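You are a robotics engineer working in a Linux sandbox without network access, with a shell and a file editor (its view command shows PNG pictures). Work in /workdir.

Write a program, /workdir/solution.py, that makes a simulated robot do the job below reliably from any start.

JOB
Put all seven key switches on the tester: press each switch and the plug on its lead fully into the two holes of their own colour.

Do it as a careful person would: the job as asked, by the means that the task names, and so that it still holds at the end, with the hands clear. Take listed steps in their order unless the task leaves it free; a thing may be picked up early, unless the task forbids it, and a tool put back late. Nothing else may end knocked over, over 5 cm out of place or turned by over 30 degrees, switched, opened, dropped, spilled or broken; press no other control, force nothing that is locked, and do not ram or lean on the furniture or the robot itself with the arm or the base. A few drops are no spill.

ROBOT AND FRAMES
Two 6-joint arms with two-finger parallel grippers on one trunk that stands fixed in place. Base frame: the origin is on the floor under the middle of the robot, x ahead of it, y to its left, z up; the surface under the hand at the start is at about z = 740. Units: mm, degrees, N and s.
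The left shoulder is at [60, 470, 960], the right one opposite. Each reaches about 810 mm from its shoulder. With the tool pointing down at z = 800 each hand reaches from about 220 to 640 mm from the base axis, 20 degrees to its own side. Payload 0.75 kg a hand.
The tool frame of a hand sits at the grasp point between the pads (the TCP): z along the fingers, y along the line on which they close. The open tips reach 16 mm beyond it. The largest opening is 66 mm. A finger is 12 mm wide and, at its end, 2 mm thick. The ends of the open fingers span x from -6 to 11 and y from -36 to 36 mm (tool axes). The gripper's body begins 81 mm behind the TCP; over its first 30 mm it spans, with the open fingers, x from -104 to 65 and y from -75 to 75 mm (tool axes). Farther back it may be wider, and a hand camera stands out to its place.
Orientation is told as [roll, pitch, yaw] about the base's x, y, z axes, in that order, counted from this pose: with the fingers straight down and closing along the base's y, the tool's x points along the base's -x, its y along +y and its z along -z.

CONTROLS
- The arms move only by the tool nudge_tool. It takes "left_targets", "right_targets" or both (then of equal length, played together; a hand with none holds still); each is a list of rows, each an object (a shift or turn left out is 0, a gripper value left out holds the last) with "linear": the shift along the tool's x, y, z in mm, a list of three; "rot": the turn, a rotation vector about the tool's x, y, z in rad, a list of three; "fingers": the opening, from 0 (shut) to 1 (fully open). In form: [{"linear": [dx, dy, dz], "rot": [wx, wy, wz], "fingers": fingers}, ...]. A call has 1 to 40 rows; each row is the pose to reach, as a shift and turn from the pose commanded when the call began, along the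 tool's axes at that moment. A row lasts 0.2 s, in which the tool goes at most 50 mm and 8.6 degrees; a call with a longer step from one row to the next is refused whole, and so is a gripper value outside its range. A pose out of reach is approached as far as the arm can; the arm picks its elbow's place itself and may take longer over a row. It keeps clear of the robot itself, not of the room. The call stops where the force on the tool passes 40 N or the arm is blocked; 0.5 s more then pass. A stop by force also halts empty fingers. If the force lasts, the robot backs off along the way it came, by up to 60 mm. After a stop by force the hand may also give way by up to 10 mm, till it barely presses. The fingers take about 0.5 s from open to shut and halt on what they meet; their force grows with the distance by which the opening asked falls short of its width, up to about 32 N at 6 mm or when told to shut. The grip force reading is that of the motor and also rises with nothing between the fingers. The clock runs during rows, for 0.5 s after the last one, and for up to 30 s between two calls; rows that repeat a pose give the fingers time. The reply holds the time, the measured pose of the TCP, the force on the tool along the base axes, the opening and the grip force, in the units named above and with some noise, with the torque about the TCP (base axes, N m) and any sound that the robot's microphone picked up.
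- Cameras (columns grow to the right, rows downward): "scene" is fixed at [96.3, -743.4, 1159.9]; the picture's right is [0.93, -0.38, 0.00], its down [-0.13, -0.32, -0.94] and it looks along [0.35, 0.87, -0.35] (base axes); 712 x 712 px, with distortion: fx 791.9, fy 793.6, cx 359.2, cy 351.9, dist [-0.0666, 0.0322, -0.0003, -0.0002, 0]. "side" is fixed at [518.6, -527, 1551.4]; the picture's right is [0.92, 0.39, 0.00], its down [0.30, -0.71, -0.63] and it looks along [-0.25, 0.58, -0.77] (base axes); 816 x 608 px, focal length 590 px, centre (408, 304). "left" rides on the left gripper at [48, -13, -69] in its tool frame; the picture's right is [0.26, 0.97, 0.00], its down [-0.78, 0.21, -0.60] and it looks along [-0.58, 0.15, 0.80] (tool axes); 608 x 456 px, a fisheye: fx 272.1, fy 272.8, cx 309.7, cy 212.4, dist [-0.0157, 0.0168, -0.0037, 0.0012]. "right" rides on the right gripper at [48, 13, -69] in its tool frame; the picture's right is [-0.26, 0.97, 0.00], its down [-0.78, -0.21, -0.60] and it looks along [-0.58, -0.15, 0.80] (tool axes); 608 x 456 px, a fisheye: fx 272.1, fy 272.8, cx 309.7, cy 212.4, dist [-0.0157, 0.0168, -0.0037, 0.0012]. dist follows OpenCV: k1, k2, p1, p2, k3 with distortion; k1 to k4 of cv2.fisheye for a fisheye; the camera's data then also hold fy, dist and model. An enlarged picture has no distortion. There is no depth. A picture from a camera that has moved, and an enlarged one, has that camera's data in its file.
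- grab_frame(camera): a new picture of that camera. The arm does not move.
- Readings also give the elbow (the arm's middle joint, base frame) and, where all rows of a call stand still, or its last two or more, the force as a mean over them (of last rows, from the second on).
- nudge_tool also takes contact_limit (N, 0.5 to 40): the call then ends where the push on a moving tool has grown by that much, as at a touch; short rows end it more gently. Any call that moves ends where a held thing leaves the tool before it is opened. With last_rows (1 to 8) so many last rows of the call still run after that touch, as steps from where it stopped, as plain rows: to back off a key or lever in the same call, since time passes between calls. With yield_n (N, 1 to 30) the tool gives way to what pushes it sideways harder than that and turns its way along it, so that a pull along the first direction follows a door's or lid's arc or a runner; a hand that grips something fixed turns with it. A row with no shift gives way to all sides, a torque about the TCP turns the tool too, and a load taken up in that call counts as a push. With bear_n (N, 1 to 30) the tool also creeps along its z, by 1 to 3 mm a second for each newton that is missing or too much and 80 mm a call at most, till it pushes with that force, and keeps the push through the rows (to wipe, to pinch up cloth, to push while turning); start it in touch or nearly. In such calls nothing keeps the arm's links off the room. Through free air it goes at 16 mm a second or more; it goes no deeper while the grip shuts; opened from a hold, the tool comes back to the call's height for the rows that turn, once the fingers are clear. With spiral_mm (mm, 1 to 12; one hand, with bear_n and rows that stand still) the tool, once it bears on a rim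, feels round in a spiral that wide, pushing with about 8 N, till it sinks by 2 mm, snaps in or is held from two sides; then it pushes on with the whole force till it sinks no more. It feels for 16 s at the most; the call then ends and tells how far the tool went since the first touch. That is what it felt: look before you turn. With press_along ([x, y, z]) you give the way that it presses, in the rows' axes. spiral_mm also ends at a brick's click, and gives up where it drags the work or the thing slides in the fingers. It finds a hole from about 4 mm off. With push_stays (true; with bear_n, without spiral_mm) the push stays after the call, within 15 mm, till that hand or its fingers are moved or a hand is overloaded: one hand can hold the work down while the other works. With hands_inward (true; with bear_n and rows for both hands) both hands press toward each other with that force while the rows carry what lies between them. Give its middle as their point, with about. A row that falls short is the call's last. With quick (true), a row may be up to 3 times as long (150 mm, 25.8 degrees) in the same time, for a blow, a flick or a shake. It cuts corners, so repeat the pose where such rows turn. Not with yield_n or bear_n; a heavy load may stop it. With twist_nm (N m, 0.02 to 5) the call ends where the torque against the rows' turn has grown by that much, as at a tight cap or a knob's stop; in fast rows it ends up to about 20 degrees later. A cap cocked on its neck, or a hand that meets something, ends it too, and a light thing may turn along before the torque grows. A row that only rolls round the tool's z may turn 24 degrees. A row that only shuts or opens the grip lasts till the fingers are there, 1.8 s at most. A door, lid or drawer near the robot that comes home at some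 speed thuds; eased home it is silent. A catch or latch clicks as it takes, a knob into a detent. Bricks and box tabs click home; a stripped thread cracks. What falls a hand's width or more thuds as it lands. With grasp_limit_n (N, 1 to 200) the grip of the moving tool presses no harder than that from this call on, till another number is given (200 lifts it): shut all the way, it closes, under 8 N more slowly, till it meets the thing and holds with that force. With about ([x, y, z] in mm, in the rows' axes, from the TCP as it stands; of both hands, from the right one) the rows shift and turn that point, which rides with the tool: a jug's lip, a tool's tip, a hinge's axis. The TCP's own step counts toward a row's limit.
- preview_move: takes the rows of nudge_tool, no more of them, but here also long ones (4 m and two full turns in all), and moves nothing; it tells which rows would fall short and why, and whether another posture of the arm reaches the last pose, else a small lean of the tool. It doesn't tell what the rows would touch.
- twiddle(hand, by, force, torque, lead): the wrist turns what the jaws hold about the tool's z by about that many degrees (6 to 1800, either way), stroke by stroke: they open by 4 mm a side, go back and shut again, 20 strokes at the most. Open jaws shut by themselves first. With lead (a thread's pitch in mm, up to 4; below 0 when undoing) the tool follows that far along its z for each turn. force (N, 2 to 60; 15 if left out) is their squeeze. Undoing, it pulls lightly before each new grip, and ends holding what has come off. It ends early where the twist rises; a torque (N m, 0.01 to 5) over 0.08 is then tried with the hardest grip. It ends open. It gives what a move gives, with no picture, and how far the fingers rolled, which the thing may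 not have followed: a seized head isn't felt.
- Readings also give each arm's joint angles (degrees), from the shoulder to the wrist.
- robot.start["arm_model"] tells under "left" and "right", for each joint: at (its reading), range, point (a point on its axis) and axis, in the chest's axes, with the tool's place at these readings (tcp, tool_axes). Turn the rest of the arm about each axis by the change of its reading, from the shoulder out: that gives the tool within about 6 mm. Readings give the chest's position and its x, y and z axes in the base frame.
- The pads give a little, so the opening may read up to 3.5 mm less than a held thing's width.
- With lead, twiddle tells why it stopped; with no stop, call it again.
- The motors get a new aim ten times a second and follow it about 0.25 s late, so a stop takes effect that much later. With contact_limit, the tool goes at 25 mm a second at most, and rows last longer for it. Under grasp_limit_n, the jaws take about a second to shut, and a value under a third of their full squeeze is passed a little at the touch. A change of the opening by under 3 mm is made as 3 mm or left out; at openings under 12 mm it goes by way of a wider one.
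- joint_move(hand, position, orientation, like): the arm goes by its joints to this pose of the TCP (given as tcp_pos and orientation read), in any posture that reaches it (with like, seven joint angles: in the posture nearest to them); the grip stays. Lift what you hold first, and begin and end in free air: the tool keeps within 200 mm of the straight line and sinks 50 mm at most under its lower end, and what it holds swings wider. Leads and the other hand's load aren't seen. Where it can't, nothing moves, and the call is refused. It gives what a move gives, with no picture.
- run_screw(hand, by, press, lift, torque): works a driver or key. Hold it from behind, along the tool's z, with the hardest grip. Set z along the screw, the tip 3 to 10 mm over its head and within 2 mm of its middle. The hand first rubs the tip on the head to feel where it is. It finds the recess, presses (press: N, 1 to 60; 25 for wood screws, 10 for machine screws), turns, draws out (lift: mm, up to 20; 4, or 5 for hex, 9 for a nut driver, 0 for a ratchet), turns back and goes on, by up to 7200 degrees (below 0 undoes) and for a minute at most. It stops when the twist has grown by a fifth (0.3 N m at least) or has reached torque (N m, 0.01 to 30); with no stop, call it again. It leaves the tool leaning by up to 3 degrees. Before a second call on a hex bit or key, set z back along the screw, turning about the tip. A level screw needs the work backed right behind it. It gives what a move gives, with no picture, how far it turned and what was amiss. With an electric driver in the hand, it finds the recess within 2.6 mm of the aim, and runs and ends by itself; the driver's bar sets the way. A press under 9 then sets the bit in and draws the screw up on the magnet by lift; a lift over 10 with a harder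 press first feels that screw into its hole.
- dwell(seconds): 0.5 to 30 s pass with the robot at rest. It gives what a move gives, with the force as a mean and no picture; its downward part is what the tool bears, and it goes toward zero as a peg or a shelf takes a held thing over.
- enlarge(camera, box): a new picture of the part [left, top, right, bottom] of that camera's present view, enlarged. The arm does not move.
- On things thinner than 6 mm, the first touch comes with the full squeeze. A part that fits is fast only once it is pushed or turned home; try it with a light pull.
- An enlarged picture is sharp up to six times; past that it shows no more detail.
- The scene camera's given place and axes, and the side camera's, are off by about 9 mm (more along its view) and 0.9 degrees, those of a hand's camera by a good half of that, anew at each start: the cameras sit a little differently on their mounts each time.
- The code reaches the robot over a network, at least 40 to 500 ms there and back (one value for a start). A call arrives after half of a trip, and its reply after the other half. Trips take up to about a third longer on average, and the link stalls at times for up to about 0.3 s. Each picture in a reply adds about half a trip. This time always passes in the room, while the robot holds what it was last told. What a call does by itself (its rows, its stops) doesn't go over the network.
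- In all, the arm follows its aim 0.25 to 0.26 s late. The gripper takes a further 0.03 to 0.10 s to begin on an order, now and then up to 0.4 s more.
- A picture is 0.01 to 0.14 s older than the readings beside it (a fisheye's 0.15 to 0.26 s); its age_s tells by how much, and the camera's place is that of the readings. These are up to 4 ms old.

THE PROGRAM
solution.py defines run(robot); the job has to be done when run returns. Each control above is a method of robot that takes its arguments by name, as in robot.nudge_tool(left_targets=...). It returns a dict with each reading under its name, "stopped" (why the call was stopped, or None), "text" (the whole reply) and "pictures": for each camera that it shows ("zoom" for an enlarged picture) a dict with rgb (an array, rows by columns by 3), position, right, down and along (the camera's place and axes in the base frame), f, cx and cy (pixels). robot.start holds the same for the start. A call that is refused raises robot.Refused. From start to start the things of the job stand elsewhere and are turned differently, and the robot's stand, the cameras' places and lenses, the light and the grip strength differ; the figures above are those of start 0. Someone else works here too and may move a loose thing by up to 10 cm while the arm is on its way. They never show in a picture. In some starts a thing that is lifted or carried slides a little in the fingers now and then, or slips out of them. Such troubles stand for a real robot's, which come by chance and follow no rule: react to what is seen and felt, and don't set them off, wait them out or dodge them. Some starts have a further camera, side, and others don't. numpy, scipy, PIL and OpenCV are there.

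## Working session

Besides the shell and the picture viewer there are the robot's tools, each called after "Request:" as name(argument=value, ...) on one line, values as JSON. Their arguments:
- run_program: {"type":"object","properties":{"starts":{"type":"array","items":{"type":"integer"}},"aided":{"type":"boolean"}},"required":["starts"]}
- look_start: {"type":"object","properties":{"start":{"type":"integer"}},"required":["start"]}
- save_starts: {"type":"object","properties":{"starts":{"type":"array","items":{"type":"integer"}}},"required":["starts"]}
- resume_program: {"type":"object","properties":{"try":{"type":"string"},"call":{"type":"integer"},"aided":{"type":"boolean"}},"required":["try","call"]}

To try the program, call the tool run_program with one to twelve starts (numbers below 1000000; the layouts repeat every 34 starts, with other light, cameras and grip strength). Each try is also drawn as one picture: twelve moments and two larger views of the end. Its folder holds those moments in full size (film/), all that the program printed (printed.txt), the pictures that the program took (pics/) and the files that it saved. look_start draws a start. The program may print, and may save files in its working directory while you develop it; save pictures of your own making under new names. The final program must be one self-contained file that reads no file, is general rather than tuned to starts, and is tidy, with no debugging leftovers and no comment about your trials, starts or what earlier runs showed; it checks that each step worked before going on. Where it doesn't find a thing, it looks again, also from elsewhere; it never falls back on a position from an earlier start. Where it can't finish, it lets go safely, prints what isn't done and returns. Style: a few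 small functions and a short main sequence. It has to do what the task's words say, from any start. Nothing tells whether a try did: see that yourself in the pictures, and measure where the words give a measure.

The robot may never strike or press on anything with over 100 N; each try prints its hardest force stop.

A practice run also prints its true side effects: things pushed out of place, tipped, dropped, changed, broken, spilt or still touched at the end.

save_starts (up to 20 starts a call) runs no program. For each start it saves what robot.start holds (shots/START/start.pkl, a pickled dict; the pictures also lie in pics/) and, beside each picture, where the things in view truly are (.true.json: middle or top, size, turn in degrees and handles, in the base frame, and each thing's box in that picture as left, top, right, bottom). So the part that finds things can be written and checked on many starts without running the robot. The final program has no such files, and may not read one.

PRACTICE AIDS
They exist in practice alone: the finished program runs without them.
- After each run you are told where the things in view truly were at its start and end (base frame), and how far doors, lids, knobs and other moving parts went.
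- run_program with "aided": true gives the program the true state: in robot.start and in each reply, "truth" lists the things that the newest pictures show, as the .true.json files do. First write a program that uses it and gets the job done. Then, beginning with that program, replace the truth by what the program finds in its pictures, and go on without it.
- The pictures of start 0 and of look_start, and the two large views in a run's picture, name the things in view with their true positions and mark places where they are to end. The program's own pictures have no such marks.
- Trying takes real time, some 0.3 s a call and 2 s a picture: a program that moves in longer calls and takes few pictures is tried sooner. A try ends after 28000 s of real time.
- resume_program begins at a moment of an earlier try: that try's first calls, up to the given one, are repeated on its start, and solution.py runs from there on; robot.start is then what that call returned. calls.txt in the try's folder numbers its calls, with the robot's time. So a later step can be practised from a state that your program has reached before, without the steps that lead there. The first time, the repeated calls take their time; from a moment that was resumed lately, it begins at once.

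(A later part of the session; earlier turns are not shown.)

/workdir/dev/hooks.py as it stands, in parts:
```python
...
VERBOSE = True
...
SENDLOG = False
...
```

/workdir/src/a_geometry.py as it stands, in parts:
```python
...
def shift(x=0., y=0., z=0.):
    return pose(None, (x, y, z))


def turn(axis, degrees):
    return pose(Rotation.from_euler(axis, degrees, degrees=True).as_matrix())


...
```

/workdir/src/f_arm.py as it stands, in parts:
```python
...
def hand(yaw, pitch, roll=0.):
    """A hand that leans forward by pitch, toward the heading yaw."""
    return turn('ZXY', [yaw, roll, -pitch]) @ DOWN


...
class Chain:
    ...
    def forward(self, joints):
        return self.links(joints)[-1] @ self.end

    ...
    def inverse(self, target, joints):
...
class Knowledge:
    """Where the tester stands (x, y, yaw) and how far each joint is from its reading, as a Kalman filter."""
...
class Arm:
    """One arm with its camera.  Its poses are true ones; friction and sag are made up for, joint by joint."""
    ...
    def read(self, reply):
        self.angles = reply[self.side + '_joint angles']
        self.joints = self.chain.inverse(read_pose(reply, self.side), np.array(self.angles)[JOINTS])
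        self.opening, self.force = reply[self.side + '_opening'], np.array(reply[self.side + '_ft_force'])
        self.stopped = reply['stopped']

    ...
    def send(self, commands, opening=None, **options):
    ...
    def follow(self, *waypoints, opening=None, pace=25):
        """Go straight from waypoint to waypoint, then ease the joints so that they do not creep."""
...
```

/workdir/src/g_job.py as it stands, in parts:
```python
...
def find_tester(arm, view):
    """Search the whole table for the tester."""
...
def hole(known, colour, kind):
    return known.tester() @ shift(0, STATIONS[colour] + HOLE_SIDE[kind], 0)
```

```bash
cd /workdir; ls; wc -l src/*.py dev/*.py; cat src/a_geometry.py src/b_vision.py src/c_fingers.py
```

```text
dev
pics
runs
shots
solution.py
src
start0
tmp
   76 src/a_geometry.py
  153 src/b_vision.py
   45 src/c_fingers.py
   64 src/d_tester.py
  131 src/e_parts.py
  213 src/f_arm.py
   49 src/g_job.py
   25 dev/an1.py
   34 dev/an2.py
    5 dev/build.py
   14 dev/common.py
   62 dev/exp1.py
   11 dev/exp2.py
   46 dev/exp_head.py
   44 dev/hooks.py
   53 dev/kin.py
   42 dev/meas1.py
   26 dev/meas2.py
   13 dev/mont.py
   41 dev/probe_base.py
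   17 dev/t_dim.py
   10 dev/t_err.py
   25 dev/t_err2.py
   20 dev/t_fing.py
   28 dev/t_parts.py
   32 dev/t_strip.py
   34 dev/t_test.py
 1313 total
"""Put seven key switches, and the plugs on their leads, into the tester.

The hand cameras are calibrated on their own fingers and located on the tester's
panels; parts are fitted as solid models.  Poses are 4x4 matrices, in mm.
"""
from collections import namedtuple

import cv2
import numpy as np
from scipy.spatial import ConvexHull
from scipy.spatial.transform import Rotation

inv, norm = np.linalg.inv, np.linalg.norm
RANDOM = np.random.default_rng(0)


# ---------------------------------------------------------------- geometry

def pose(rotation=None, position=(0, 0, 0)):
    result = np.eye(4)
    result[:3, :3] = np.eye(3) if rotation is None else rotation
    result[:3, 3] = position
    return result


def shift(x=0., y=0., z=0.):
    return pose(None, (x, y, z))


def turn(axis, degrees):
    return pose(Rotation.from_euler(axis, degrees, degrees=True).as_matrix())


def flat(x, y, z, yaw):
    return shift(x, y, z) @ turn('z', yaw)


def heading(frame):
    return np.degrees(np.arctan2(frame[1, 0], frame[0, 0]))


def from_twist(twist):
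    """Poses from rows of (shift in mm, rotation vector in degrees)."""
    twist = np.asarray(twist, float)
    result = np.zeros(twist.shape[:-1] + (4, 4))
    result[..., :3, :3] = Rotation.from_rotvec(np.radians(twist[..., 3:])).as_matrix()
    result[..., :3, 3], result[..., 3, 3] = twist[..., :3], 1
    return result


def to_twist(frame):
    return np.r_[frame[:3, 3], np.degrees(Rotation.from_matrix(frame[:3, :3]).as_rotvec())]


def apply(frame, points):
    return np.asarray(points, float) @ np.swapaxes(frame[..., :3, :3], -1, -2) + frame[..., None, :3, 3]


def unit(vectors):
    return vectors / (norm(vectors, axis=-1, keepdims=True) + 1e-12)


def along(start, end, count, margin=.1):
    share = np.linspace(margin, 1 - margin, count)[:, None]
    return np.array(start, float) * (1 - share) + np.array(end, float) * share


def ramp(value, low, high):
    return np.clip((value - low) / (high - low), 0, 1)


def between(start, end, length, angle):
    """Even steps from one pose to another, none longer than length and angle; the last is the end."""
    twist = to_twist(inv(start) @ end)
    count = int(max(norm(twist[:3]) / length, norm(twist[3:]) / angle)) + 1
    return list(start @ from_twist(np.arange(1, count + 1)[:, None] / count * twist))


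# ---------------------------------------------------------------- pictures and model fitting

HUES = {'red': (-16, 11), 'orange': (15, 36), 'yellow': (40, 70), 'green': (105, 160),
        'blue': (200, 238), 'purple': (252, 305)}


class View:
    """A hand camera's picture, with its lens and a few per-pixel measures."""

    def __init__(self, picture):
        self.rgb = cv2.GaussianBlur(picture['rgb'].astype(np.float32), (0, 0), .7)
        self.focal = np.array([picture['f'], picture.get('fy', picture['f'])])
        self.lens = picture['dist'] if picture.get('model') == 'fisheye' else None
        self.centre = np.array([picture['cx'], picture['cy']]) - .5
        self.given = pose(Rotation.from_matrix(
            np.array([picture['right'], picture['down'], picture['along']]).T).as_matrix(), picture['position'])
        self.hue, self.saturation, self.value = cv2.split(cv2.cvtColor(self.rgb, cv2.COLOR_RGB2HSV))
        self.grey = ramp(-self.saturation, -.36, -.22)
        self.tints = {}

    def tint(self, colour):
        """How much each pixel looks like that colour, from 0 to 1."""
        if colour not in self.tints:
            if colour == 'white':
                self.tints[colour] = self.grey * ramp(self.value, 110, 170)
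            else:
                low, high = HUES[colour]
                off = np.abs((self.hue - (low + high) / 2 + 180) % 360 - 180) - (high - low) / 2
                self.tints[colour] = (ramp(-off, -4, 0) * ramp(self.saturation, .25, .42)
                                      * ramp(self.saturation * self.value, 14, 30))
        return self.tints[colour]

    def project(self, points):
        """Pixels of points in camera axes; those that the lens cannot see land far outside."""
        radius = np.hypot(points[..., 0], points[..., 1]) + 1e-9
        angle = np.arctan2(radius, points[..., 2])
        if self.lens is None:
            bent = np.tan(np.minimum(angle, 1.5))
        else:
            square, k = angle ** 2, self.lens
            bent = angle * (1 + square * (k[0] + square * (k[1] + square * (k[2] + square * k[3]))))
            bent = np.where(angle > 1.1, bent + 3, bent)
        return points[..., :2] * (bent / radius)[..., None] * self.focal + self.centre

    def rays(self, pixels):
        plane = (np.asarray(pixels, float) - self.centre) / self.focal
        bent = norm(plane, axis=-1, keepdims=True) + 1e-9
        angle = np.arctan(bent)
        if self.lens is not None:
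            table = np.linspace(0, 1.5, 100)
            angle = np.interp(bent, table * np.polyval(np.r_[self.lens[::-1], 1], table ** 2), table)
        return np.concatenate([plane / bent * np.sin(angle), np.cos(angle)], -1)

    def inside(self, pixels, margin=2):
        return ((pixels >= margin) & (pixels < np.array(self.value.shape[::-1]) - 1 - margin)).all(-1)


def sample(image, pixels):
    grid = pixels.astype(np.float32).reshape(-1, pixels.shape[-2], 2)
    return cv2.remap(image, grid, None, cv2.INTER_LINEAR).reshape(pixels.shape[:-1] + image.shape[2:])


def covariance(spread):
    """A pose's covariance, from itself or from six standard deviations."""
    return np.diag(np.square(spread) + 1e-8) if np.ndim(spread) == 1 else spread


def search(score, start, spread, rounds=7, count=300):
    """Cross-entropy search for the pose, near start, that scores best."""
    scale = np.linalg.cholesky(covariance(spread)).T
    mean, cover, best = np.zeros(6), np.eye(6), (-np.inf, start)
    for _ in range(rounds):
        tries = mean + RANDOM.standard_normal((count, 6)) @ np.linalg.cholesky(cover + 1e-6 * np.eye(6)).T
        tries[0] = mean
        poses = start @ from_twist(tries @ scale)
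        scores = score(poses) - .002 * (tries ** 2).sum(1)
        order = np.argsort(-scores)[:count // 10]
        if scores[order[0]] > best[0]:
            best = scores[order[0]], poses[order[0]]
        mean, cover = tries[order].mean(0), .8 * np.cov(tries[order].T) + .2 * cover
    return best[1], best[0]


def find_edges(view, frame, outline, reach):
    """Where the picture shows the edges of an outline: points, pixels, normals and strengths.

    An outline lists (points, tangents, outward directions, judge); the judge rates the step from
    the pixels just inside an edge to those just outside it.
    """
    gap, offsets, found = 2, np.arange(-reach, reach + .1, .5), []
    for points, tangents, outward, judge in outline:
        pixels = view.project(apply(frame, points))
        ahead = unit(view.project(apply(frame, points + .1 * tangents)) - pixels)
        normals = ahead[:, ::-1] * [1, -1]
        normals *= np.sign(((view.project(apply(frame, points + .1 * outward)) - pixels) * normals).sum(1))[:, None]
        seen = view.inside(pixels, reach + gap)
        if not seen.any():
            continue
        points, pixels, normals = points[seen], pixels[seen], normals[seen]
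        line = pixels[:, None] + offsets[:, None] * normals[:, None]
        inner, outer = line - gap * normals[:, None], line + gap * normals[:, None]
        rating = judge(inner, outer)
        step = norm(sample(view.rgb, line - normals[:, None]) - sample(view.rgb, line + normals[:, None]), axis=-1)
        pick = np.argmax(rating * np.sqrt(step) * (1 - .4 * (offsets / reach) ** 2), 1)
        rows = np.arange(len(pick))
        spot = line[rows, pick]
        for _ in range(2):
            colours = sample(view.rgb, spot[:, None] + np.linspace(-2.5, 2.5, 11)[:, None] * normals[:, None])
            across = colours[:, 0] - colours[:, -1]
            share = ((colours - colours[:, -1:]) * across[:, None]).sum(-1) / ((across ** 2).sum(-1)[:, None] + 1e-6)
            spot = spot + np.clip((share[:, 1:-1].sum(1) + .5) * .5 - 2.5, -1, 1)[:, None] * normals
        found.append((points, spot, normals, rating[rows, pick]))
    return [np.concatenate(column) for column in zip(*found)] if found else None


Fit = namedtuple('Fit', 'pose cover agree count')


def refine(view, start, prior, spread, outline, reaches):
    """Fit a pose (model to camera) to the picture's edges, and tell what share and number of them agree."""
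    twist, nudges = to_twist(inv(prior) @ start), np.vstack([np.zeros(6), 1e-3 * np.eye(6)])
    stiffness = inv(covariance(spread))
    for reach in reaches:
        frame = prior @ from_twist(twist)
        edges = find_edges(view, frame, outline(frame), reach)
        if edges is None:
            return Fit(frame, covariance(spread), 0., 0.)
        points, spots, normals, strength = edges
        for width in np.array([1.5, 1, .7, .5, .4]) * max(reach, 4):
            misses = ((view.project(apply(prior @ from_twist(twist + nudges), points)) - spots) * normals).sum(-1)
            slopes = (misses[1:] - misses[0]).T / 1e-3
            trust = strength * np.clip(1 - (misses[0] / width) ** 2, 0, 1) ** 2
            weighted = slopes.T * trust / max(1, reach / 4) ** 2
            cover = inv(weighted @ slopes + stiffness)
            twist = twist - cover @ (weighted @ misses[0] + stiffness @ twist)
    agree = np.minimum(1, 3 * strength) * (np.abs(misses[0]) < 1.4)
    return Fit(prior @ from_twist(twist), cover, agree.mean(), agree.sum())


def straight(start, end, outward, count, judge, margin=.1):
    points = along(start, end, count, margin)
    return (points, np.broadcast_to(unit(points[-1] - points[0]), points.shape),
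            np.broadcast_to(np.array(outward, float), points.shape), judge)


def restricted(outline, keep):
    """The outline with only those points that keep accepts."""
    if not outline:
        return outline
    kept = np.split(keep(np.vstack([edge[0] for edge in outline])), np.cumsum([len(edge[0]) for edge in outline]))
    return [(p[k], t[k], o[k], judge) for (p, t, o, judge), k in zip(outline, kept) if k.any()]


# ---------------------------------------------------------------- the fingers

# Corners of a finger in tool axes, with y counted outward from the gap.
FINGER = {'heel': (8.5, 0, 15.7), 'toe': (-1.2, 0, 15.5), 'outer heel': (8.5, 1.2, 15.7), 'outer toe': (-1.2, 1.2, 15.5),
          'back': (19.7, 5.9, -38.2), 'outer back': (20, 24.4, -38.2),
          'front': (-20.5, 5.4, -38.2), 'outer front': (-20.5, 24.4, -38.2)}


def finger(side, opening):
    return {name: np.array([x, side * (y + opening / 2), z]) for name, (x, y, z) in FINGER.items()}


def fit_fingers(view, mount, opening):
    """Where the tool truly is in the camera's axes, from the outline of the open fingers."""
    shade = np.log(view.value + 12)

    def judge(inner, outer):
        return ramp(sample(shade, outer) - sample(shade, inner), .1, .8) * ramp(-sample(view.value, inner), -110, -60)

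    outline = []
    for side in (-1, 1):
        at = finger(side, opening)
        outline += [straight(at['heel'], at['toe'], (0, 0, 1), 12, judge),
                    straight(at['toe'], at['front'], (-1, 0, 0), 24, judge, .04),
                    straight(at['outer heel'], (at['outer heel'] + at['outer back']) / 2, (0, side, 1), 20, judge, .04)]
    points, outward = (np.concatenate([edge[i] for edge in outline]) for i in (0, 2))

    def score(poses):
        return judge(view.project(apply(poses, points - 1.5 * outward)),
                     view.project(apply(poses, points + 1.5 * outward))).mean(1)

    rough = max((search(score, inv(mount), (5, 5, 5, .1, .1, .1), count=600) for _ in range(3)), key=lambda r: r[1])[0]
    return refine(view, rough, inv(mount), (6, 6, 6, .6, .6, .6), lambda _: outline, (10, 6, 3, 3))


def hidden_by_fingers(points, eye, opening):
    """Which points a finger hides from the eye (all in tool axes)."""
    hidden = np.zeros(len(points), bool)
    sight = points[:, None] + np.linspace(.02, .8, 27)[:, None] * (eye - points)[:, None]
    for side in (-1, 1):
        planes = ConvexHull(np.array(list(finger(side, opening).values()))).equations
        hidden |= ((sight @ planes[:, :3].T + planes[:, 3]).max(-1) < .1).any(1)
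    return hidden
```

```bash
cd /workdir; cat src/d_tester.py src/e_parts.py src/g_job.py
```

```text
# ---------------------------------------------------------------- the tester
# Its frame lies in the middle of its face, at the height of the holes: x into the face, y to the left, z up.

STATIONS = dict(zip(('red', 'white', 'green', 'orange', 'blue', 'yellow', 'purple'), np.arange(3, -4, -1) * 84.))
HOLE_SIDE = {'switch': 20., 'plug': -20.}
HOLE_RADIUS = {'switch': 6.4, 'plug': 3.15}
PANEL = dict(half=39.1, low=-25., high=25.4, top=35.1, near=4., far=26.)
TABLE, HOLE_HEIGHT = 740., 35.


def tester_outline(view):
    """The borders of the coloured panels and labels, and the holes."""
    size, outline = PANEL, []
    for colour, y in STATIONS.items():
        tint = view.grey if colour == 'white' else view.tint(colour)

        def border(inner, outer, tint=tint):
            lit = sample(view.value, outer) / (sample(view.value, inner) + 1)
            return sample(tint, inner) * sample(view.grey, outer) * ramp(lit, .45, .6)

        def faint(inner, outer):
            lit = sample(view.value, outer) / (sample(view.value, inner) + 1)
            return .5 * sample(view.grey, inner) * sample(view.grey, outer) * ramp(-lit, -.99, -.94) * ramp(lit, .7, .8)

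        def rim(inner, outer, tint=tint):
            lit = sample(view.value, outer + (outer - inner) * .7) / (sample(view.value, inner) + 1)
            return ramp(lit, 1.5, 2.2) * sample(tint, outer + (outer - inner) * .7)

        judge, half = faint if colour == 'white' else border, size['half']
        for sign, z in ((-1, size['low']), (1, size['high'])):
            outline += [straight((0, y - half, z), (0, y + half, z), (0, 0, sign), 18, judge, .04),
                        straight((0, y + sign * half, size['low']), (0, y + sign * half, size['high']),
                                 (0, sign, 0), 14, judge, .06)]
        if colour != 'white':
            for sign, x in ((-1, size['near']), (1, size['far'])):
                outline.append(straight((x, y - 35, size['top']), (x, y + 35, size['top']), (sign, 0, 0), 6, border))
        angles = np.linspace(0, 2 * np.pi, 10, endpoint=False)
        ring = np.c_[0 * angles, np.cos(angles), np.sin(angles)]
        for kind, radius in HOLE_RADIUS.items():
            outline.append(([0, y + HOLE_SIDE[kind], 0] + radius * ring, np.cross(ring, [1, 0, 0]), ring, rim))
    return outline


def tester_score(view, poses):
    """How well the panels' colours are where each of these poses (tester to camera) puts them."""
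    on = np.array([(0, y, z) for y in (-35, -10, 10, 35) for z in (-20, 20)]
                  + [(15, y, PANEL['top']) for y in (-34, 0, 34)])
    off = np.array([(0, y, z) for y in (-44, 44) for z in (-12, 12)] + [(0, y, z) for y in (-20, 20) for z in (-30, 30)]
                   + [(32, 0, PANEL['top'])])
    total = 0
    for colour, y in STATIONS.items():
        if colour != 'white':
            seen = sample(view.tint(colour), view.project(apply(poses, np.vstack([on, off]) + [0, y, 0])))
            total = total + (seen[:, :len(on)].sum(1) - seen[:, len(on):].sum(1)) / len(on)
    return total / 2


def behind_tester(points, eye, margin=4.):
    """Which points lie in the tester's box or behind it, seen from the eye (all in the tester's frame)."""
    corners = (np.array([(0, -310, -HOLE_HEIGHT), (135, 310, HOLE_HEIGHT)]) + [[-margin], [margin]]) - eye
    shares = corners[:, None] / (points.reshape(-1, 3) - eye + 1e-9)
    return (shares.min(0).max(-1) < np.minimum(shares.max(0).min(-1), 1)).reshape(points.shape[:-1])


# ---------------------------------------------------------------- switches and plugs
# A part's frame lies in the middle of its coloured body, with x toward its tip.

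class Shape:
    """A rounded box with round pieces (from x, radius, to x, radius, look) on its axis."""

    def __init__(self, half, bevel, rounds):
        self.half, self.bevel, self.rounds = np.array(half), bevel, rounds
        self.seat, self.tip = rounds[-1][0], rounds[-1][2]

    def contains(self, points, margin=0.):
        inside = norm(np.maximum(np.abs(points) - self.half + self.bevel, 0), axis=-1) < self.bevel + margin
        x, radius = points[..., 0], np.hypot(points[..., 1], points[..., 2])
        for x0, r0, x1, r1, _ in self.rounds:
            inside |= (x > x0 - margin) & (x < x1 + margin) & (radius < np.interp(x, (x0, x1), (r0, r1)) + margin)
        return inside

    def hides(self, points, eye, margin=0.):
        return self.contains(points[:, None] + np.arange(1, 50)[:, None] * unit(eye - points)[:, None], margin).any(1)

    def box_rims(self, eye):
        core, axes = self.half - self.bevel, np.eye(3)
        for i, j, k in ((0, 1, 2), (1, 2, 0), (2, 0, 1)):
            for a, b in ((-1, -1), (-1, 1), (1, -1), (1, 1)):
                if (a * eye[j] > self.half[j]) != (b * eye[k] > self.half[k]):
                    diagonal = a * axes[j] + b * axes[k]
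                    outward = unit(np.cross(axes[i], eye - diagonal * core))
                    outward *= np.sign(outward @ diagonal)
                    middle = diagonal * core + self.bevel * outward
                    points = along(middle - axes[i] * core, middle + axes[i] * core, int(core[i]) + 2, .06)
                    yield points, 0 * points + axes[i], 0 * points + outward, 'body'

    def round_rims(self, eye):
        toward, distance = np.arctan2(eye[2], eye[1]), np.hypot(eye[1], eye[2])
        for x0, r0, x1, r1, look in self.rounds:
            graze = np.arccos(np.clip((r0 + (r1 - r0) * (eye[0] - x0) / (x1 - x0)) / distance, -1, 1))
            for angle in (toward - graze, toward + graze):
                outward = np.array([0, np.cos(angle), np.sin(angle)])
                points = along([x0, 0, 0] + r0 * outward, [x1, 0, 0] + r1 * outward, int(x1 - x0) // 2 + 1, .15)
                yield points, 0 * points + unit(points[-1] - points[0]), 0 * points + outward, look
            if look == 'relief' and eye[0] < x1 or look == 'metal':
                facing = look == 'metal' and eye[0] > x1
                angles = toward + (np.pi + (np.pi - graze) * np.linspace(-.6, .6, 7) if facing
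                                   else graze * np.linspace(-.6, .6, 7))
                ring = np.c_[0 * angles, np.cos(angles), np.sin(angles)]
                yield ([x1, 0, 0] + (r1 - (look == 'metal') * .6) * ring, np.cross(ring, [1, 0, 0]),
                       0 * ring + [1, 0, 0], look)

    def rims(self, eye):
        """The visible silhouettes of the pieces: points, tangents, outward directions and look."""
        for points, tangents, outward, look in (*self.box_rims(eye), *self.round_rims(eye)):
            seen = ~self.hides(points + .5 * outward, eye)
            if seen.any():
                yield points[seen], tangents[seen], outward[seen], look


SHAPES = {'switch': Shape((11, 10, 10), 1.5, [(-18, 2.8, -11, 4, 'relief'), (11, 8.65, 22.3, 8.65, 'collar'),
                                             (22.3, 9.2, 25, 9.2, 'nut'), (25, 6.3, 38, 6.3, 'metal')]),
          'plug': Shape((14, 6.5, 6.5), 1.5, [(-22, 2.8, -14, 4, 'relief'), (14, 2.85, 24, 2.85, 'metal')])}


def part_outline(view, frame, colour, kind):
    """The edges that a part shows at that pose (part to camera)."""
    tint = view.tint(colour)

    def brighter(inner, outer):
        return np.log((sample(view.value, inner) + 10) / (sample(view.value, outer) + 10))

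    def body(inner, outer):
        if colour == 'white':
            return sample(view.grey, inner) * ramp(np.abs(brighter(inner, outer)), .05, .4)
        other = np.maximum(1 - sample(tint, outer), .6 * ramp(np.abs(brighter(inner, outer)), .1, .5))
        return np.maximum(sample(tint, inner), ramp(sample(view.value, inner), 225, 250)) * other

    judges = {'body': body,
              'relief': lambda inner, outer: .7 * ramp(-brighter(inner, outer), .1, .6) * (1 - sample(tint, inner)),
              'collar': lambda inner, outer: .6 * ramp(brighter(inner, outer), .05, .5) * sample(view.grey, inner),
              'metal': lambda inner, outer: .4 * ramp(np.abs(brighter(inner, outer)), .05, .5)}
    return [(p, t, o, judges[look]) for p, t, o, look in SHAPES[kind].rims(inv(frame)[:3, 3]) if look in judges]


def part_score(view, poses, colour, kind):
    """How well a part would fill its colour's patch at each of these poses (part to camera)."""
    shape, tint, axes = SHAPES[kind], view.tint(colour), np.eye(3)
    eyes, total, length = inv(poses)[:, :3, 3], 0, 1e-6

    def seen(image, points):
        return sample(image, view.project(apply(poses, points))).mean(1)

    for i, j, k in ((0, 1, 2), (1, 2, 0), (2, 0, 1)):
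        for a, b in ((-1, -1), (-1, 1), (1, -1), (1, 1)):
            rim = shape.half[i] * ((a * eyes[:, j] > shape.half[j]) != (b * eyes[:, k] > shape.half[k]))
            if rim.any():
                diagonal = a * axes[j] + b * axes[k]
                points = (diagonal + np.array([[-.7], [0], [.7]]) * axes[i]) * shape.half
                total = total + rim * (seen(tint, points - 2.2 * diagonal) - seen(tint, points + 1.8 * diagonal))
                length = length + rim
    rear, front = -shape.half[0], shape.half[0]
    behind, ahead = [(rear - d, 0, 0) for d in (3, 5, 7)], [(front + d, 0, 0) for d in (4, 6, 8)]
    lead = np.max([seen(tint, [(rear - d, y, -1.) for d in (11, 15)]) for y in (-1.5, 1.5)], 0)
    contrast = np.log((seen(view.value * view.grey, ahead) + 30) / (seen(view.value * view.grey, behind) + 30))
    return total / length + .15 * lead + .12 * np.clip(contrast, -1, 1) - .1 * seen(tint, [(shape.tip + 3, 0, 0)])


def lying_parts(view, camera, colour, allowed):
    """Rough poses of this colour's parts on the table, best first: (score, kind, pose)."""
    xs, ys = np.meshgrid(np.arange(180., 700, 2), np.arange(-650., 650, 2))
    ground = np.dstack([xs, ys, 0 * xs + TABLE + 9])
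    patch = cv2.blur(sample(view.tint(colour), view.project(apply(inv(camera), ground))) * allowed(ground), (6, 6))
    found, eye = [], inv(camera)
    grid = from_twist([(x, y, 0, 0, 0, a) for x in (-5, 0, 5) for y in (-5, 0, 5) for a in range(0, 360, 15)])
    patch = cv2.GaussianBlur(patch, (0, 0), 1.5)
    for _ in range(8 if colour == 'white' else 4):
        spot = ground.reshape(-1, 3)[patch.argmax()]
        if patch.max() < .35:
            break
        patch[norm(ground - spot, axis=-1) < 16] = 0
        fits = []
        for kind, shape in SHAPES.items():
            def score(poses):
                return part_score(view, eye @ poses, colour, kind)

            poses = shift(*spot[:2], TABLE + shape.half[2]) @ grid
            best = poses[score(poses).argmax()]
            best, rating = max((search(score, best @ turn('z', flip), (3, 3, 0, 0, 0, 10), 3, 100) for flip in (0, 180)),
                               key=lambda fit: fit[1])
            fits.append((rating, kind, best))
        found.append(max(fits, key=lambda fit: fit[0]))
    return sorted(found, key=lambda fit: -fit[0])


# ---------------------------------------------------------------- looking

def block(frame, xs, ys, zs):
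    return apply(frame, [(x, y, z) for x in xs for y in ys for z in zs])


def find_tester(arm, view):
    """Search the whole table for the tester."""
    grid = np.array([(x, y, yaw) for x in range(340, 660, 8) for y in range(-260, 260, 10) for yaw in range(-18, 19, 3)])
    poses = shift(z=TABLE + HOLE_HEIGHT) @ from_twist(np.insert(grid, [2, 2, 2], 0, axis=1))
    arm.known.state[:3] = grid[tester_score(view, inv(arm.camera()) @ poses).argmax()]
    arm.known.loosen(slice(0, 3), (30, 30, 5))
    return arm.sight_tester(view)


def fit_part(arm, view, colour, kind, prior, spread):
    """Fit a part near its expected pose; the result is in base axes."""
    camera = arm.camera()
    start, visible = inv(camera) @ prior, arm.unhidden(prior)
    rough = search(lambda poses: part_score(view, poses, colour, kind), start, spread, 5, 150)[0]
    fit = max((refine(view, first, start, spread, lambda f: restricted(part_outline(view, f, colour, kind), visible),
                      (10, 6, 3, 3)) for first in (start, rough)), key=lambda f: f.agree)
    return fit._replace(pose=camera @ fit.pose)


def open_table(arm):
    back = inv(arm.known.tester())
    return lambda points: ~behind_tester(apply(back, points), (back @ arm.camera())[:3, 3])


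# ---------------------------------------------------------------- handling

def grasp_pose(kind, pitch):
    """The tool, in a lying part's frame, with the fingertips just over the table."""
    rotation = hand(0, pitch)
    height = 1.2 - SHAPES[kind].half[2] - (rotation[:3, :3] @ FINGER['heel'])[2]
    middle = rotation[:3, :3] @ [3.3, 0, 0]
    ahead = middle[0] + (height + middle[2]) * np.tan(np.radians(pitch))
    return shift({'switch': 0, 'plug': -1}[kind] - ahead, 0, height) @ rotation


def level(frame):
    return flat(*frame[:3, 3], heading(frame))


def hole(known, colour, kind):
    return known.tester() @ shift(0, STATIONS[colour] + HOLE_SIDE[kind], 0)
```

```bash
cd /workdir; cat src/f_arm.py dev/hooks.py dev/exp_head.py dev/exp2.py dev/build.py
```

```text
# ---------------------------------------------------------------- the arms

JOINTS = [0, 1, 3, 4, 5, 6]
DOWN = pose(np.diag([-1., 1., -1.]))
OPEN = 66.


class Trouble(Exception):
    """A step did not work out; the job may be taken up again from what is seen."""


def hand(yaw, pitch, roll=0.):
    """A hand that leans forward by pitch, toward the heading yaw."""
    return turn('ZXY', [yaw, roll, -pitch]) @ DOWN


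def read_pose(reply, side):
    return shift(*reply[side + '_tcp_pos']) @ turn('xyz', reply[side + '_orientation']) @ DOWN


class Chain:
    """The kinematics of one arm, with joints in degrees."""

    def __init__(self, start, side):
        model, chest = start['arm_model'][side], pose(np.array(start['chest axes']).T, start['chest position'])
        self.zero, self.limits = np.array(model['at'])[JOINTS], np.array(model['range'])[JOINTS]
        self.points = apply(chest, np.array(model['point'])[JOINTS])
        self.axes = unit(np.array(model['axis'])[JOINTS] @ chest[:3, :3].T)
        self.end = chest @ pose(Rotation.from_matrix(np.array(model['tool_axes']).T).as_matrix(), model['tcp'])

    def links(self, joints):
        frames = [np.eye(4)]
        for axis, point, angle in zip(self.axes, self.points, np.radians(joints - self.zero)):
            rotation = cv2.Rodrigues(axis * angle)[0]
            frames.append(frames[-1] @ pose(rotation, point - rotation @ point))
        return np.array(frames[1:])

    def forward(self, joints):
        return self.links(joints)[-1] @ self.end

    def jacobian(self, joints):
        """The tool's motion (mm and degrees, base axes) for a degree of each joint, and its pose."""
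        links = self.links(joints)
        tool, axes = links[-1] @ self.end, (links[:, :3, :3] @ self.axes[..., None])[..., 0]
        arms = tool[:3, 3] - apply(links, self.points[:, None])[:, 0]
        return np.vstack([np.radians(np.cross(axes, arms)).T, axes.T]), tool

    def inverse(self, target, joints):
        weights = np.array([1, 1, 1, 3, 3, 3.])
        for _ in range(40):
            slopes, tool = self.jacobian(joints)
            miss = weights * np.r_[target[:3, 3] - tool[:3, 3],
                                   np.degrees(cv2.Rodrigues(target[:3, :3] @ tool[:3, :3].T)[0].ravel())]
            if np.abs(miss).max() < .01:
                break
            slopes = slopes * weights[:, None]
            step = np.linalg.solve(slopes.T @ slopes + .01 * np.eye(6), slopes.T @ miss)
            joints = np.clip(joints + step * min(1, 15 / np.abs(step).max()), *self.limits.T)
        return joints


class Knowledge:
    """Where the tester stands (x, y, yaw) and how far each joint is from its reading, as a Kalman filter."""

    OFFSETS = {'left': slice(3, 9), 'right': slice(9, 15)}

    def __init__(self):
        self.state = np.zeros(15)
        self.cover = np.diag(np.r_[30, 30, 5, [.7, .7, .7, 2.2, 2.2, 2.5] * 2] ** 2)

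    def tester(self, state=None):
        x, y, yaw = (self.state if state is None else state)[:3]
        return flat(x, y, TABLE + HOLE_HEIGHT, yaw)

    def loosen(self, part, spread):
        self.cover[part, part] += np.diag(np.square(spread))

    @staticmethod
    def slopes(predict, state):
        back = inv(predict(state))
        return np.array([to_twist(back @ predict(state + step)) for step in 1e-3 * np.eye(15)]).T / 1e-3

    def expect(self, predict):
        slopes = self.slopes(predict, self.state)
        return predict(self.state), slopes @ self.cover @ slopes.T

    def learn(self, predict, fit):
        state = self.state
        for _ in range(3):
            slopes = self.slopes(predict, state)
            gain = self.cover @ slopes.T @ inv(slopes @ self.cover @ slopes.T + fit.cover)
            state = self.state + gain @ (to_twist(inv(predict(state)) @ fit.pose) + slopes @ (state - self.state))
        self.state, self.cover = state, self.cover - gain @ slopes @ self.cover


class Arm:
    """One arm with its camera.  Its poses are true ones; friction and sag are made up for, joint by joint."""

    def __init__(self, robot, side, known):
        self.robot, self.side, self.known = robot, side, known
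        self.chain, self.lens = Chain(robot.start, side), View(robot.start['pictures'][side])
        self.nominal = inv(read_pose(robot.start, side)) @ self.lens.given
        self.mount = inv(fit_fingers(self.lens, self.nominal, OPEN).pose)
        self.lags = np.array([[-.19, -2.6, -.7, -.3, -.3, -.15], [.16, -.4, .05, .1, .25, .15]])
        self.command, self.sighted = None, None
        self.read(robot.start)

    def read(self, reply):
        self.angles = reply[self.side + '_joint angles']
        self.joints = self.chain.inverse(read_pose(reply, self.side), np.array(self.angles)[JOINTS])
        self.opening, self.force = reply[self.side + '_opening'], np.array(reply[self.side + '_ft_force'])
        self.stopped = reply['stopped']

    def offsets(self, state=None):
        return (self.known.state if state is None else state)[Knowledge.OFFSETS[self.side]]

    def tool(self, state=None):
        return self.chain.forward(self.joints + self.offsets(state))

    def camera(self, state=None):
        return self.tool(state) @ self.mount

    def joints_for(self, target, near=None):
        return self.chain.inverse(target, (self.joints if near is None else near) + self.offsets()) - self.offsets()

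    def anchor(self):
        """Give the arm an absolute command, from which all later rows are counted."""
        self.command = self.chain.forward(self.joints + self.lags.mean(0))
        angles = Rotation.from_matrix((self.command @ DOWN)[:3, :3]).as_euler('xyz', degrees=True)
        self.read(self.robot.joint_move(hand=self.side, position=self.command[:3, 3].tolist(),
                                        orientation=angles.tolist(), like=self.angles))

    def send(self, commands, opening=None, **options):
        poses = [self.command]
        for command in commands:
            poses += between(poses[-1], command, 45, 8)
        for first in range(1, len(poses), 40):
            twists = [to_twist(inv(self.command) @ frame) for frame in poses[first:first + 40]]
            rows = [dict(linear=twist[:3].tolist(), rot=np.radians(twist[3:]).tolist(),
                         **({} if opening is None else {'fingers': opening / OPEN})) for twist in twists]
            self.read(self.robot.nudge_tool(**{self.side + '_targets': rows}, **options))
            self.command = poses[first:first + 40][-1]
            if self.stopped:
                self.command = None
                raise Trouble(f'the {self.side} arm was stopped: {self.stopped}')

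    def follow(self, *waypoints, opening=None, pace=25):
        """Go straight from waypoint to waypoint, then ease the joints so that they do not creep."""
        if self.command is None:
            self.anchor()
        path, here = [self.joints], self.tool()
        for target in waypoints:
            for frame in between(here, target, pace, 5):
                path.append(self.joints_for(frame, path[-1]))
            here = target
        ways = np.clip(np.diff(path, axis=0) / .03, -1, 1)
        aims = path[1:] + self.lags.mean(0) + ways * (self.lags[1] - self.lags[0]) / 2
        commands = [self.chain.forward(aim) for aim in (*aims, aims[-1], aims[-1], path[-1] + self.lags.mean(0))]
        self.send(commands, opening)
        short = np.clip(path[-1] - self.joints, -.5, .5)
        self.lags += .5 * short * [ways[-1] < -.99, ways[-1] > .99]
        self.lags[1] = np.maximum(self.lags[1], self.lags[0])

    def settle(self, target, tolerance, tries=4):
        for _ in range(tries):
            miss = to_twist(inv(target) @ self.tool())
            if max(norm(miss[:3]), norm(miss[3:]) / 1.5) < tolerance:
                return
            self.follow(target)

    def grip(self, opening):
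        self.send([self.command] * 4, opening)

    def look(self, points, margin=8):
        """An enlarged picture of the region that holds these points."""
        pixels = self.lens.project(apply(inv(self.camera()), points))
        size = np.array(self.lens.value.shape[::-1])
        low = np.clip(pixels.min(0) - margin, 0, size - 60)
        high = np.clip(pixels.max(0) + margin, low + 60, size)
        view = View(self.robot.enlarge(camera=self.side, box=[int(v) for v in (*low, *high)])['pictures']['zoom'])
        self.joints = self.chain.inverse(view.given @ inv(self.nominal), self.joints)
        return view

    def unhidden(self, frame):
        """A test for which points, given in this frame, the fingers leave in sight."""
        local = inv(self.tool()) @ frame
        return lambda points: ~hidden_by_fingers(apply(local, points), self.mount[:3, 3], self.opening)

    def sight_tester(self, view, keep=None):
        """Correct what is known of arm and tester from the panels in this picture; tells whether they fit."""
        if self.sighted is not None:
            drift = .02 + .004 * min(norm(self.joints - self.sighted), 40)
            self.known.loosen(Knowledge.OFFSETS[self.side], drift * np.array([.5, .5, .5, 1, 1, 1]))
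        self.sighted = self.joints

        def predict(state):
            return inv(self.camera(state)) @ self.known.tester(state)

        prior, cover = self.known.expect(predict)
        cover = 4 * cover + covariance((.5, .5, .5, .05, .05, .05))
        outline = restricted(tester_outline(view), lambda points: view.inside(view.project(apply(prior, points)), -40))
        outline = restricted(outline, self.unhidden(self.known.tester()))
        outline = outline if keep is None else restricted(outline, keep)
        fit = refine(view, prior, prior, cover, lambda _: outline, (12, 6, 3, 3))
        if fit.agree < .55:
            rough = search(lambda poses: tester_score(view, poses), prior, cover / 2, 10)[0]
            fit = max(fit, refine(view, rough, prior, cover, lambda _: outline, (8, 5, 3, 3)), key=lambda f: f.agree)
        if fit.agree < .4 or fit.count < 25:
            return False
        self.known.learn(predict, fit)
        return True


# ================= development hooks
import pickle as _pk, time as _tm
np.set_printoptions(precision=2, suppress=True, linewidth=200)
_N = [0]
_refine = refine
def _draw(view, fit, outline, tag):
    im = getattr(view, 'im', None)
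    if im is None:
        im = view.im = np.ascontiguousarray(view.rgb[:, :, ::-1].astype(np.uint8)); _N[0] += 1; view.n = _N[0]
    for p, _, _, _ in outline:
        for u in view.project(apply(fit.pose, p)):
            if view.inside(u): cv2.circle(im, tuple(np.round(u * 16).astype(int).tolist()), 14, (255, 0, 255), -1, cv2.LINE_AA, 4)
    view.rows = getattr(view, 'rows', 0) + 1
    cv2.putText(im, '%s %.2f %d' % (tag, fit.agree, fit.count), (4, 14 * view.rows), 0, .45, (0, 255, 255))
    cv2.imwrite('fit_%03d.jpg' % view.n, im)
def refine(view, start, prior, spread, outline, reaches):
    import sys
    fit = _refine(view, start, prior, spread, outline, reaches)
    tag = sys._getframe(1).f_code.co_name
    _draw(view, fit, outline(fit.pose), tag)
    if VERBOSE: print('   fit', view.n, tag, 'agree %.2f n %d' % (fit.agree, fit.count), 'cam move', to_twist(prior @ inv(fit.pose)), 'model move', to_twist(inv(prior) @ fit.pose))
    return fit
VERBOSE = True
def peek(robot, p, half, cam='scene'):
    c = robot.start['pictures'][cam] if cam in robot.start.get('pictures', {}) else dict(position=np.array([96.3, -743.4, 1159.9]), right=[.9267, -.3759, 0], down=[-.1302, -.3211, -.9381], along=[.3526, .8693, -.3465], f=791.9, cx=359.2, cy=351.9)
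    q = np.array([c['right'], c['down'], c['along']]) @ (np.array(p) - c['position'])
    u = q[:2] / q[2] * c['f'] + [c['cx'], c['cy']]; h = half * c['f'] / q[2]
    b = np.clip([u[0] - h, u[1] - h, u[0] + h, u[1] + h], 0, 712 if cam == 'scene' else 608)
    im = robot.enlarge(camera=cam, box=[int(x) for x in b])['pictures']['zoom']['rgb']
    _N[0] += 1; cv2.imwrite('fit_%03d.jpg' % _N[0], im[:, :, ::-1])
_send = Arm.send
_read = Arm.read
SENDLOG = False
def _r(self, reply):
    self.reply = reply; _read(self, reply)
def _s(self, commands, opening=None, **options):
    try: _send(self, commands, opening, **options)
    finally:
        if SENDLOG:
            extra = [l for l in self.reply['text'].split('\n') if not l.startswith(('left_', 'right_', 'time_s', 'chest')) and 'allow a turn' not in l]
            print('   send', len(commands), 'q', self.joints, 'e', self.chain.inverse(commands[-1], self.joints) - self.joints, extra)
Arm.send, Arm.read = _s, _r

def state(arm,tag,H=None,held=None):
    s='%s F %s open %.1f'%(tag,arm.force,arm.opening)
    if H is not None: s+=' tip %s'%to_twist(inv(H)@arm.tool()@held@shift(SHAPES[KIND].tip))
    print(s)
KIND='switch'
def run(robot):
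    global SENDLOG,VERBOSE; SENDLOG=False; VERBOSE=False
    known=Knowledge(); R=Arm(robot,'right',known); L=Arm(robot,'left',known)
    print(find_tester(R,R.lens),known.state); print(L.sight_tester(L.lens),known.state)
    L.follow(shift(300,400,1050)@hand(0,0))
    arm=R; colour='blue'; kind='switch'; pitch=30
    for p in (shift(380,-250,950)@hand(0,10),shift(400,-100,880)@hand(0,30)):
        arm.follow(p); print('miss',to_twist(inv(p)@arm.tool()),arm.lags.ravel())
        v=arm.look(block(known.tester(),(-150,30),(-300,0),(-35,35))); print(arm.sight_tester(v),known.state)
    arm.follow(shift(330,-250,900)@hand(0,20))
    v=arm.look(block(flat(400,-270,740,0),(-100,100),(-100,100),(0,)))
    found=lying_parts(v,arm.camera(),colour,open_table(arm)); print([(r,k,to_twist(p)) for r,k,p in found])
    part=[p for r,k,p in found if k==kind][0]
    G=grasp_pose(kind,pitch)
    for h in (60,22):
        arm.follow(shift(z=h)@level(part)@G,opening=38); print('miss',to_twist(inv(shift(z=h)@level(part)@G)@arm.tool()))
        v=arm.look(block(part,(-22,45),(-18,18),(-12,14)))
        f=fit_part(arm,v,colour,kind,level(part),(3,3,2,1,1,5)); part=f.pose; print('part',to_twist(part),np.sqrt(np.diag(f.cover)))
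    T=level(part)@G
    arm.follow(shift(z=4)@T); print('miss',to_twist(inv(shift(z=4)@T)@arm.tool()))
    for i in range(2): arm.follow(T); print('miss',to_twist(inv(T)@arm.tool()),arm.force)
    peek(robot,T[:3,3],50)
    arm.grip(0); state(arm,'grip')
    held=inv(G)
    arm.follow(shift(z=40)@T)
    v=arm.look(block(arm.tool()@held,(-22,45),(-16,16),(-14,14)))
    f=fit_part(arm,v,colour,kind,arm.tool()@held,(2.5,.7,2.5,1,4,1)); held=inv(arm.tool())@f.pose; print('held',to_twist(G@held),np.sqrt(np.diag(f.cover)))
    H=hole(known,colour,kind)
    def at(x,y=0,z=0): return hole(known,colour,kind)@shift(x-SHAPES[kind].tip,y,z)@turn('x',15)@inv(held)
    arm.follow(shift(-20,0,220)@T,at(-40,-30,200),at(-5,-35,150),at(-40,-15,70),at(-55,0,0))
    peek(robot,H[:3,3]-[80,0,0],120)
    for gap in (55,20,8):
        for i in range(3):
            arm.follow(at(-gap)); state(arm,'gap %d'%gap,hole(known,colour,kind),held)
        H=hole(known,colour,kind)
        v=arm.look(np.vstack([block(H,(0,),(-70,70),(-30,40)),block(arm.tool()@held,(-20,12),(-12,12),(-12,12))]))
        f=fit_part(arm,v,colour,kind,arm.tool()@held,(1,.5,1,.5,2,.5)); held=inv(arm.tool())@f.pose; print('held',to_twist(G@held))
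        back=inv(f.pose)@known.tester(); eye=(inv(f.pose)@arm.camera())[:3,3]
        print(arm.sight_tester(v,lambda p:~SHAPES[kind].hides(apply(back,p),eye,1)),known.state)
        state(arm,'seen',hole(known,colour,kind),held)
    _pk.dump((known,held,{k:v for k,v in arm.__dict__.items() if k not in('robot',)}),open('/workdir/tmp/state.pkl','wb')) if 0 else None
    rng=np.random.default_rng(1); lags=arm.lags.copy(); n=0
    for i in range(24):
        y,z=rng.uniform(-1.5,1.5,2)
        arm.lags=lags.copy(); arm.follow(at(-12,y,z))
        arm.lags=lags.copy(); arm.follow(at(-3,y,z)); state(arm,'  before',hole(known,colour,kind),held)
        arm.lags=lags.copy(); arm.follow(at(5,y,z),pace=2); state(arm,'poke %.1f %.1f'%(y,z),hole(known,colour,kind),held)
        if (inv(hole(known,colour,kind))@arm.tool()@held)[0,3]+38>2.5 and n<3: peek(robot,H[:3,3]-[20,0,0],50); n+=1
    arm.lags=lags.copy(); arm.follow(at(-12,0,0))
    v=arm.look(np.vstack([block(H,(0,),(-70,70),(-30,40)),block(arm.tool()@held,(-20,12),(-12,12),(-12,12))]))
    f=fit_part(arm,v,colour,kind,arm.tool()@held,(2,.5,2,.5,4,.5)); held=inv(arm.tool())@f.pose; print('held',to_twist(G@held))
import sys,glob
t=''.join(open(f).read() for f in sorted(glob.glob('/workdir/src/*.py')))
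for f in sys.argv[1:]: t+=open(f).read()
open('/workdir/solution.py','w').write(t)
compile(t,'solution.py','exec')
```

```bash
cd /workdir; cat > dev/exp3.py <<'EOF'

def run(robot):
    global SENDLOG,VERBOSE; SENDLOG=False; VERBOSE=False
    known=Knowledge(); R=Arm(robot,'right',known); L=Arm(robot,'left',known)
    print(find_tester(R,R.lens),known.state)
    L.follow(shift(300,400,1050)@hand(0,0))
    arm=R
    home=hole(known,'blue','switch')@shift(-90,0,60)@turn('x',15)@hand(0,30)
    arm.follow(home); arm.follow(home)
    q0=arm.joints.copy(); print(q0,arm.lags, arm.reply['right_tcp_pos'],arm.reply['right_orientation'],arm.reply['right_joint angles'])
    mean=np.array([0,-1.5,-.33,-.1,0,0]); half=np.array([.18,1.1,.38,.2,.27,.15])
    rng=np.random.default_rng(3); log=[]
    for i in range(150):
        n=[2,5,15][i%3]
        f=rng.uniform(-1.5,1.5,6)
        d=(q0-arm.joints)
        f=np.where(np.abs(d)>.8,np.abs(f)*np.sign(d),f)
        q=arm.joints.copy(); t=arm.reply['time_s']
        c=arm.chain.forward(q+mean+f*half)
        arm.send([c]*n+[arm.chain.forward(q+mean)])
        log.append((n,f*half+mean,q,arm.joints.copy(),arm.reply['time_s']-t,arm.force,arm.reply['right_moment']))
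    hold=[]
    for i in range(12):
        arm.read(robot.dwell(seconds=5)); hold.append((arm.reply['time_s'],arm.joints.copy(),arm.chain.inverse(arm.command,arm.joints)))
    _pk.dump((log,hold),open('log.pkl','wb'))
EOF
python3 dev/build.py dev/hooks.py dev/exp3.py
```

```text
(no output)
```

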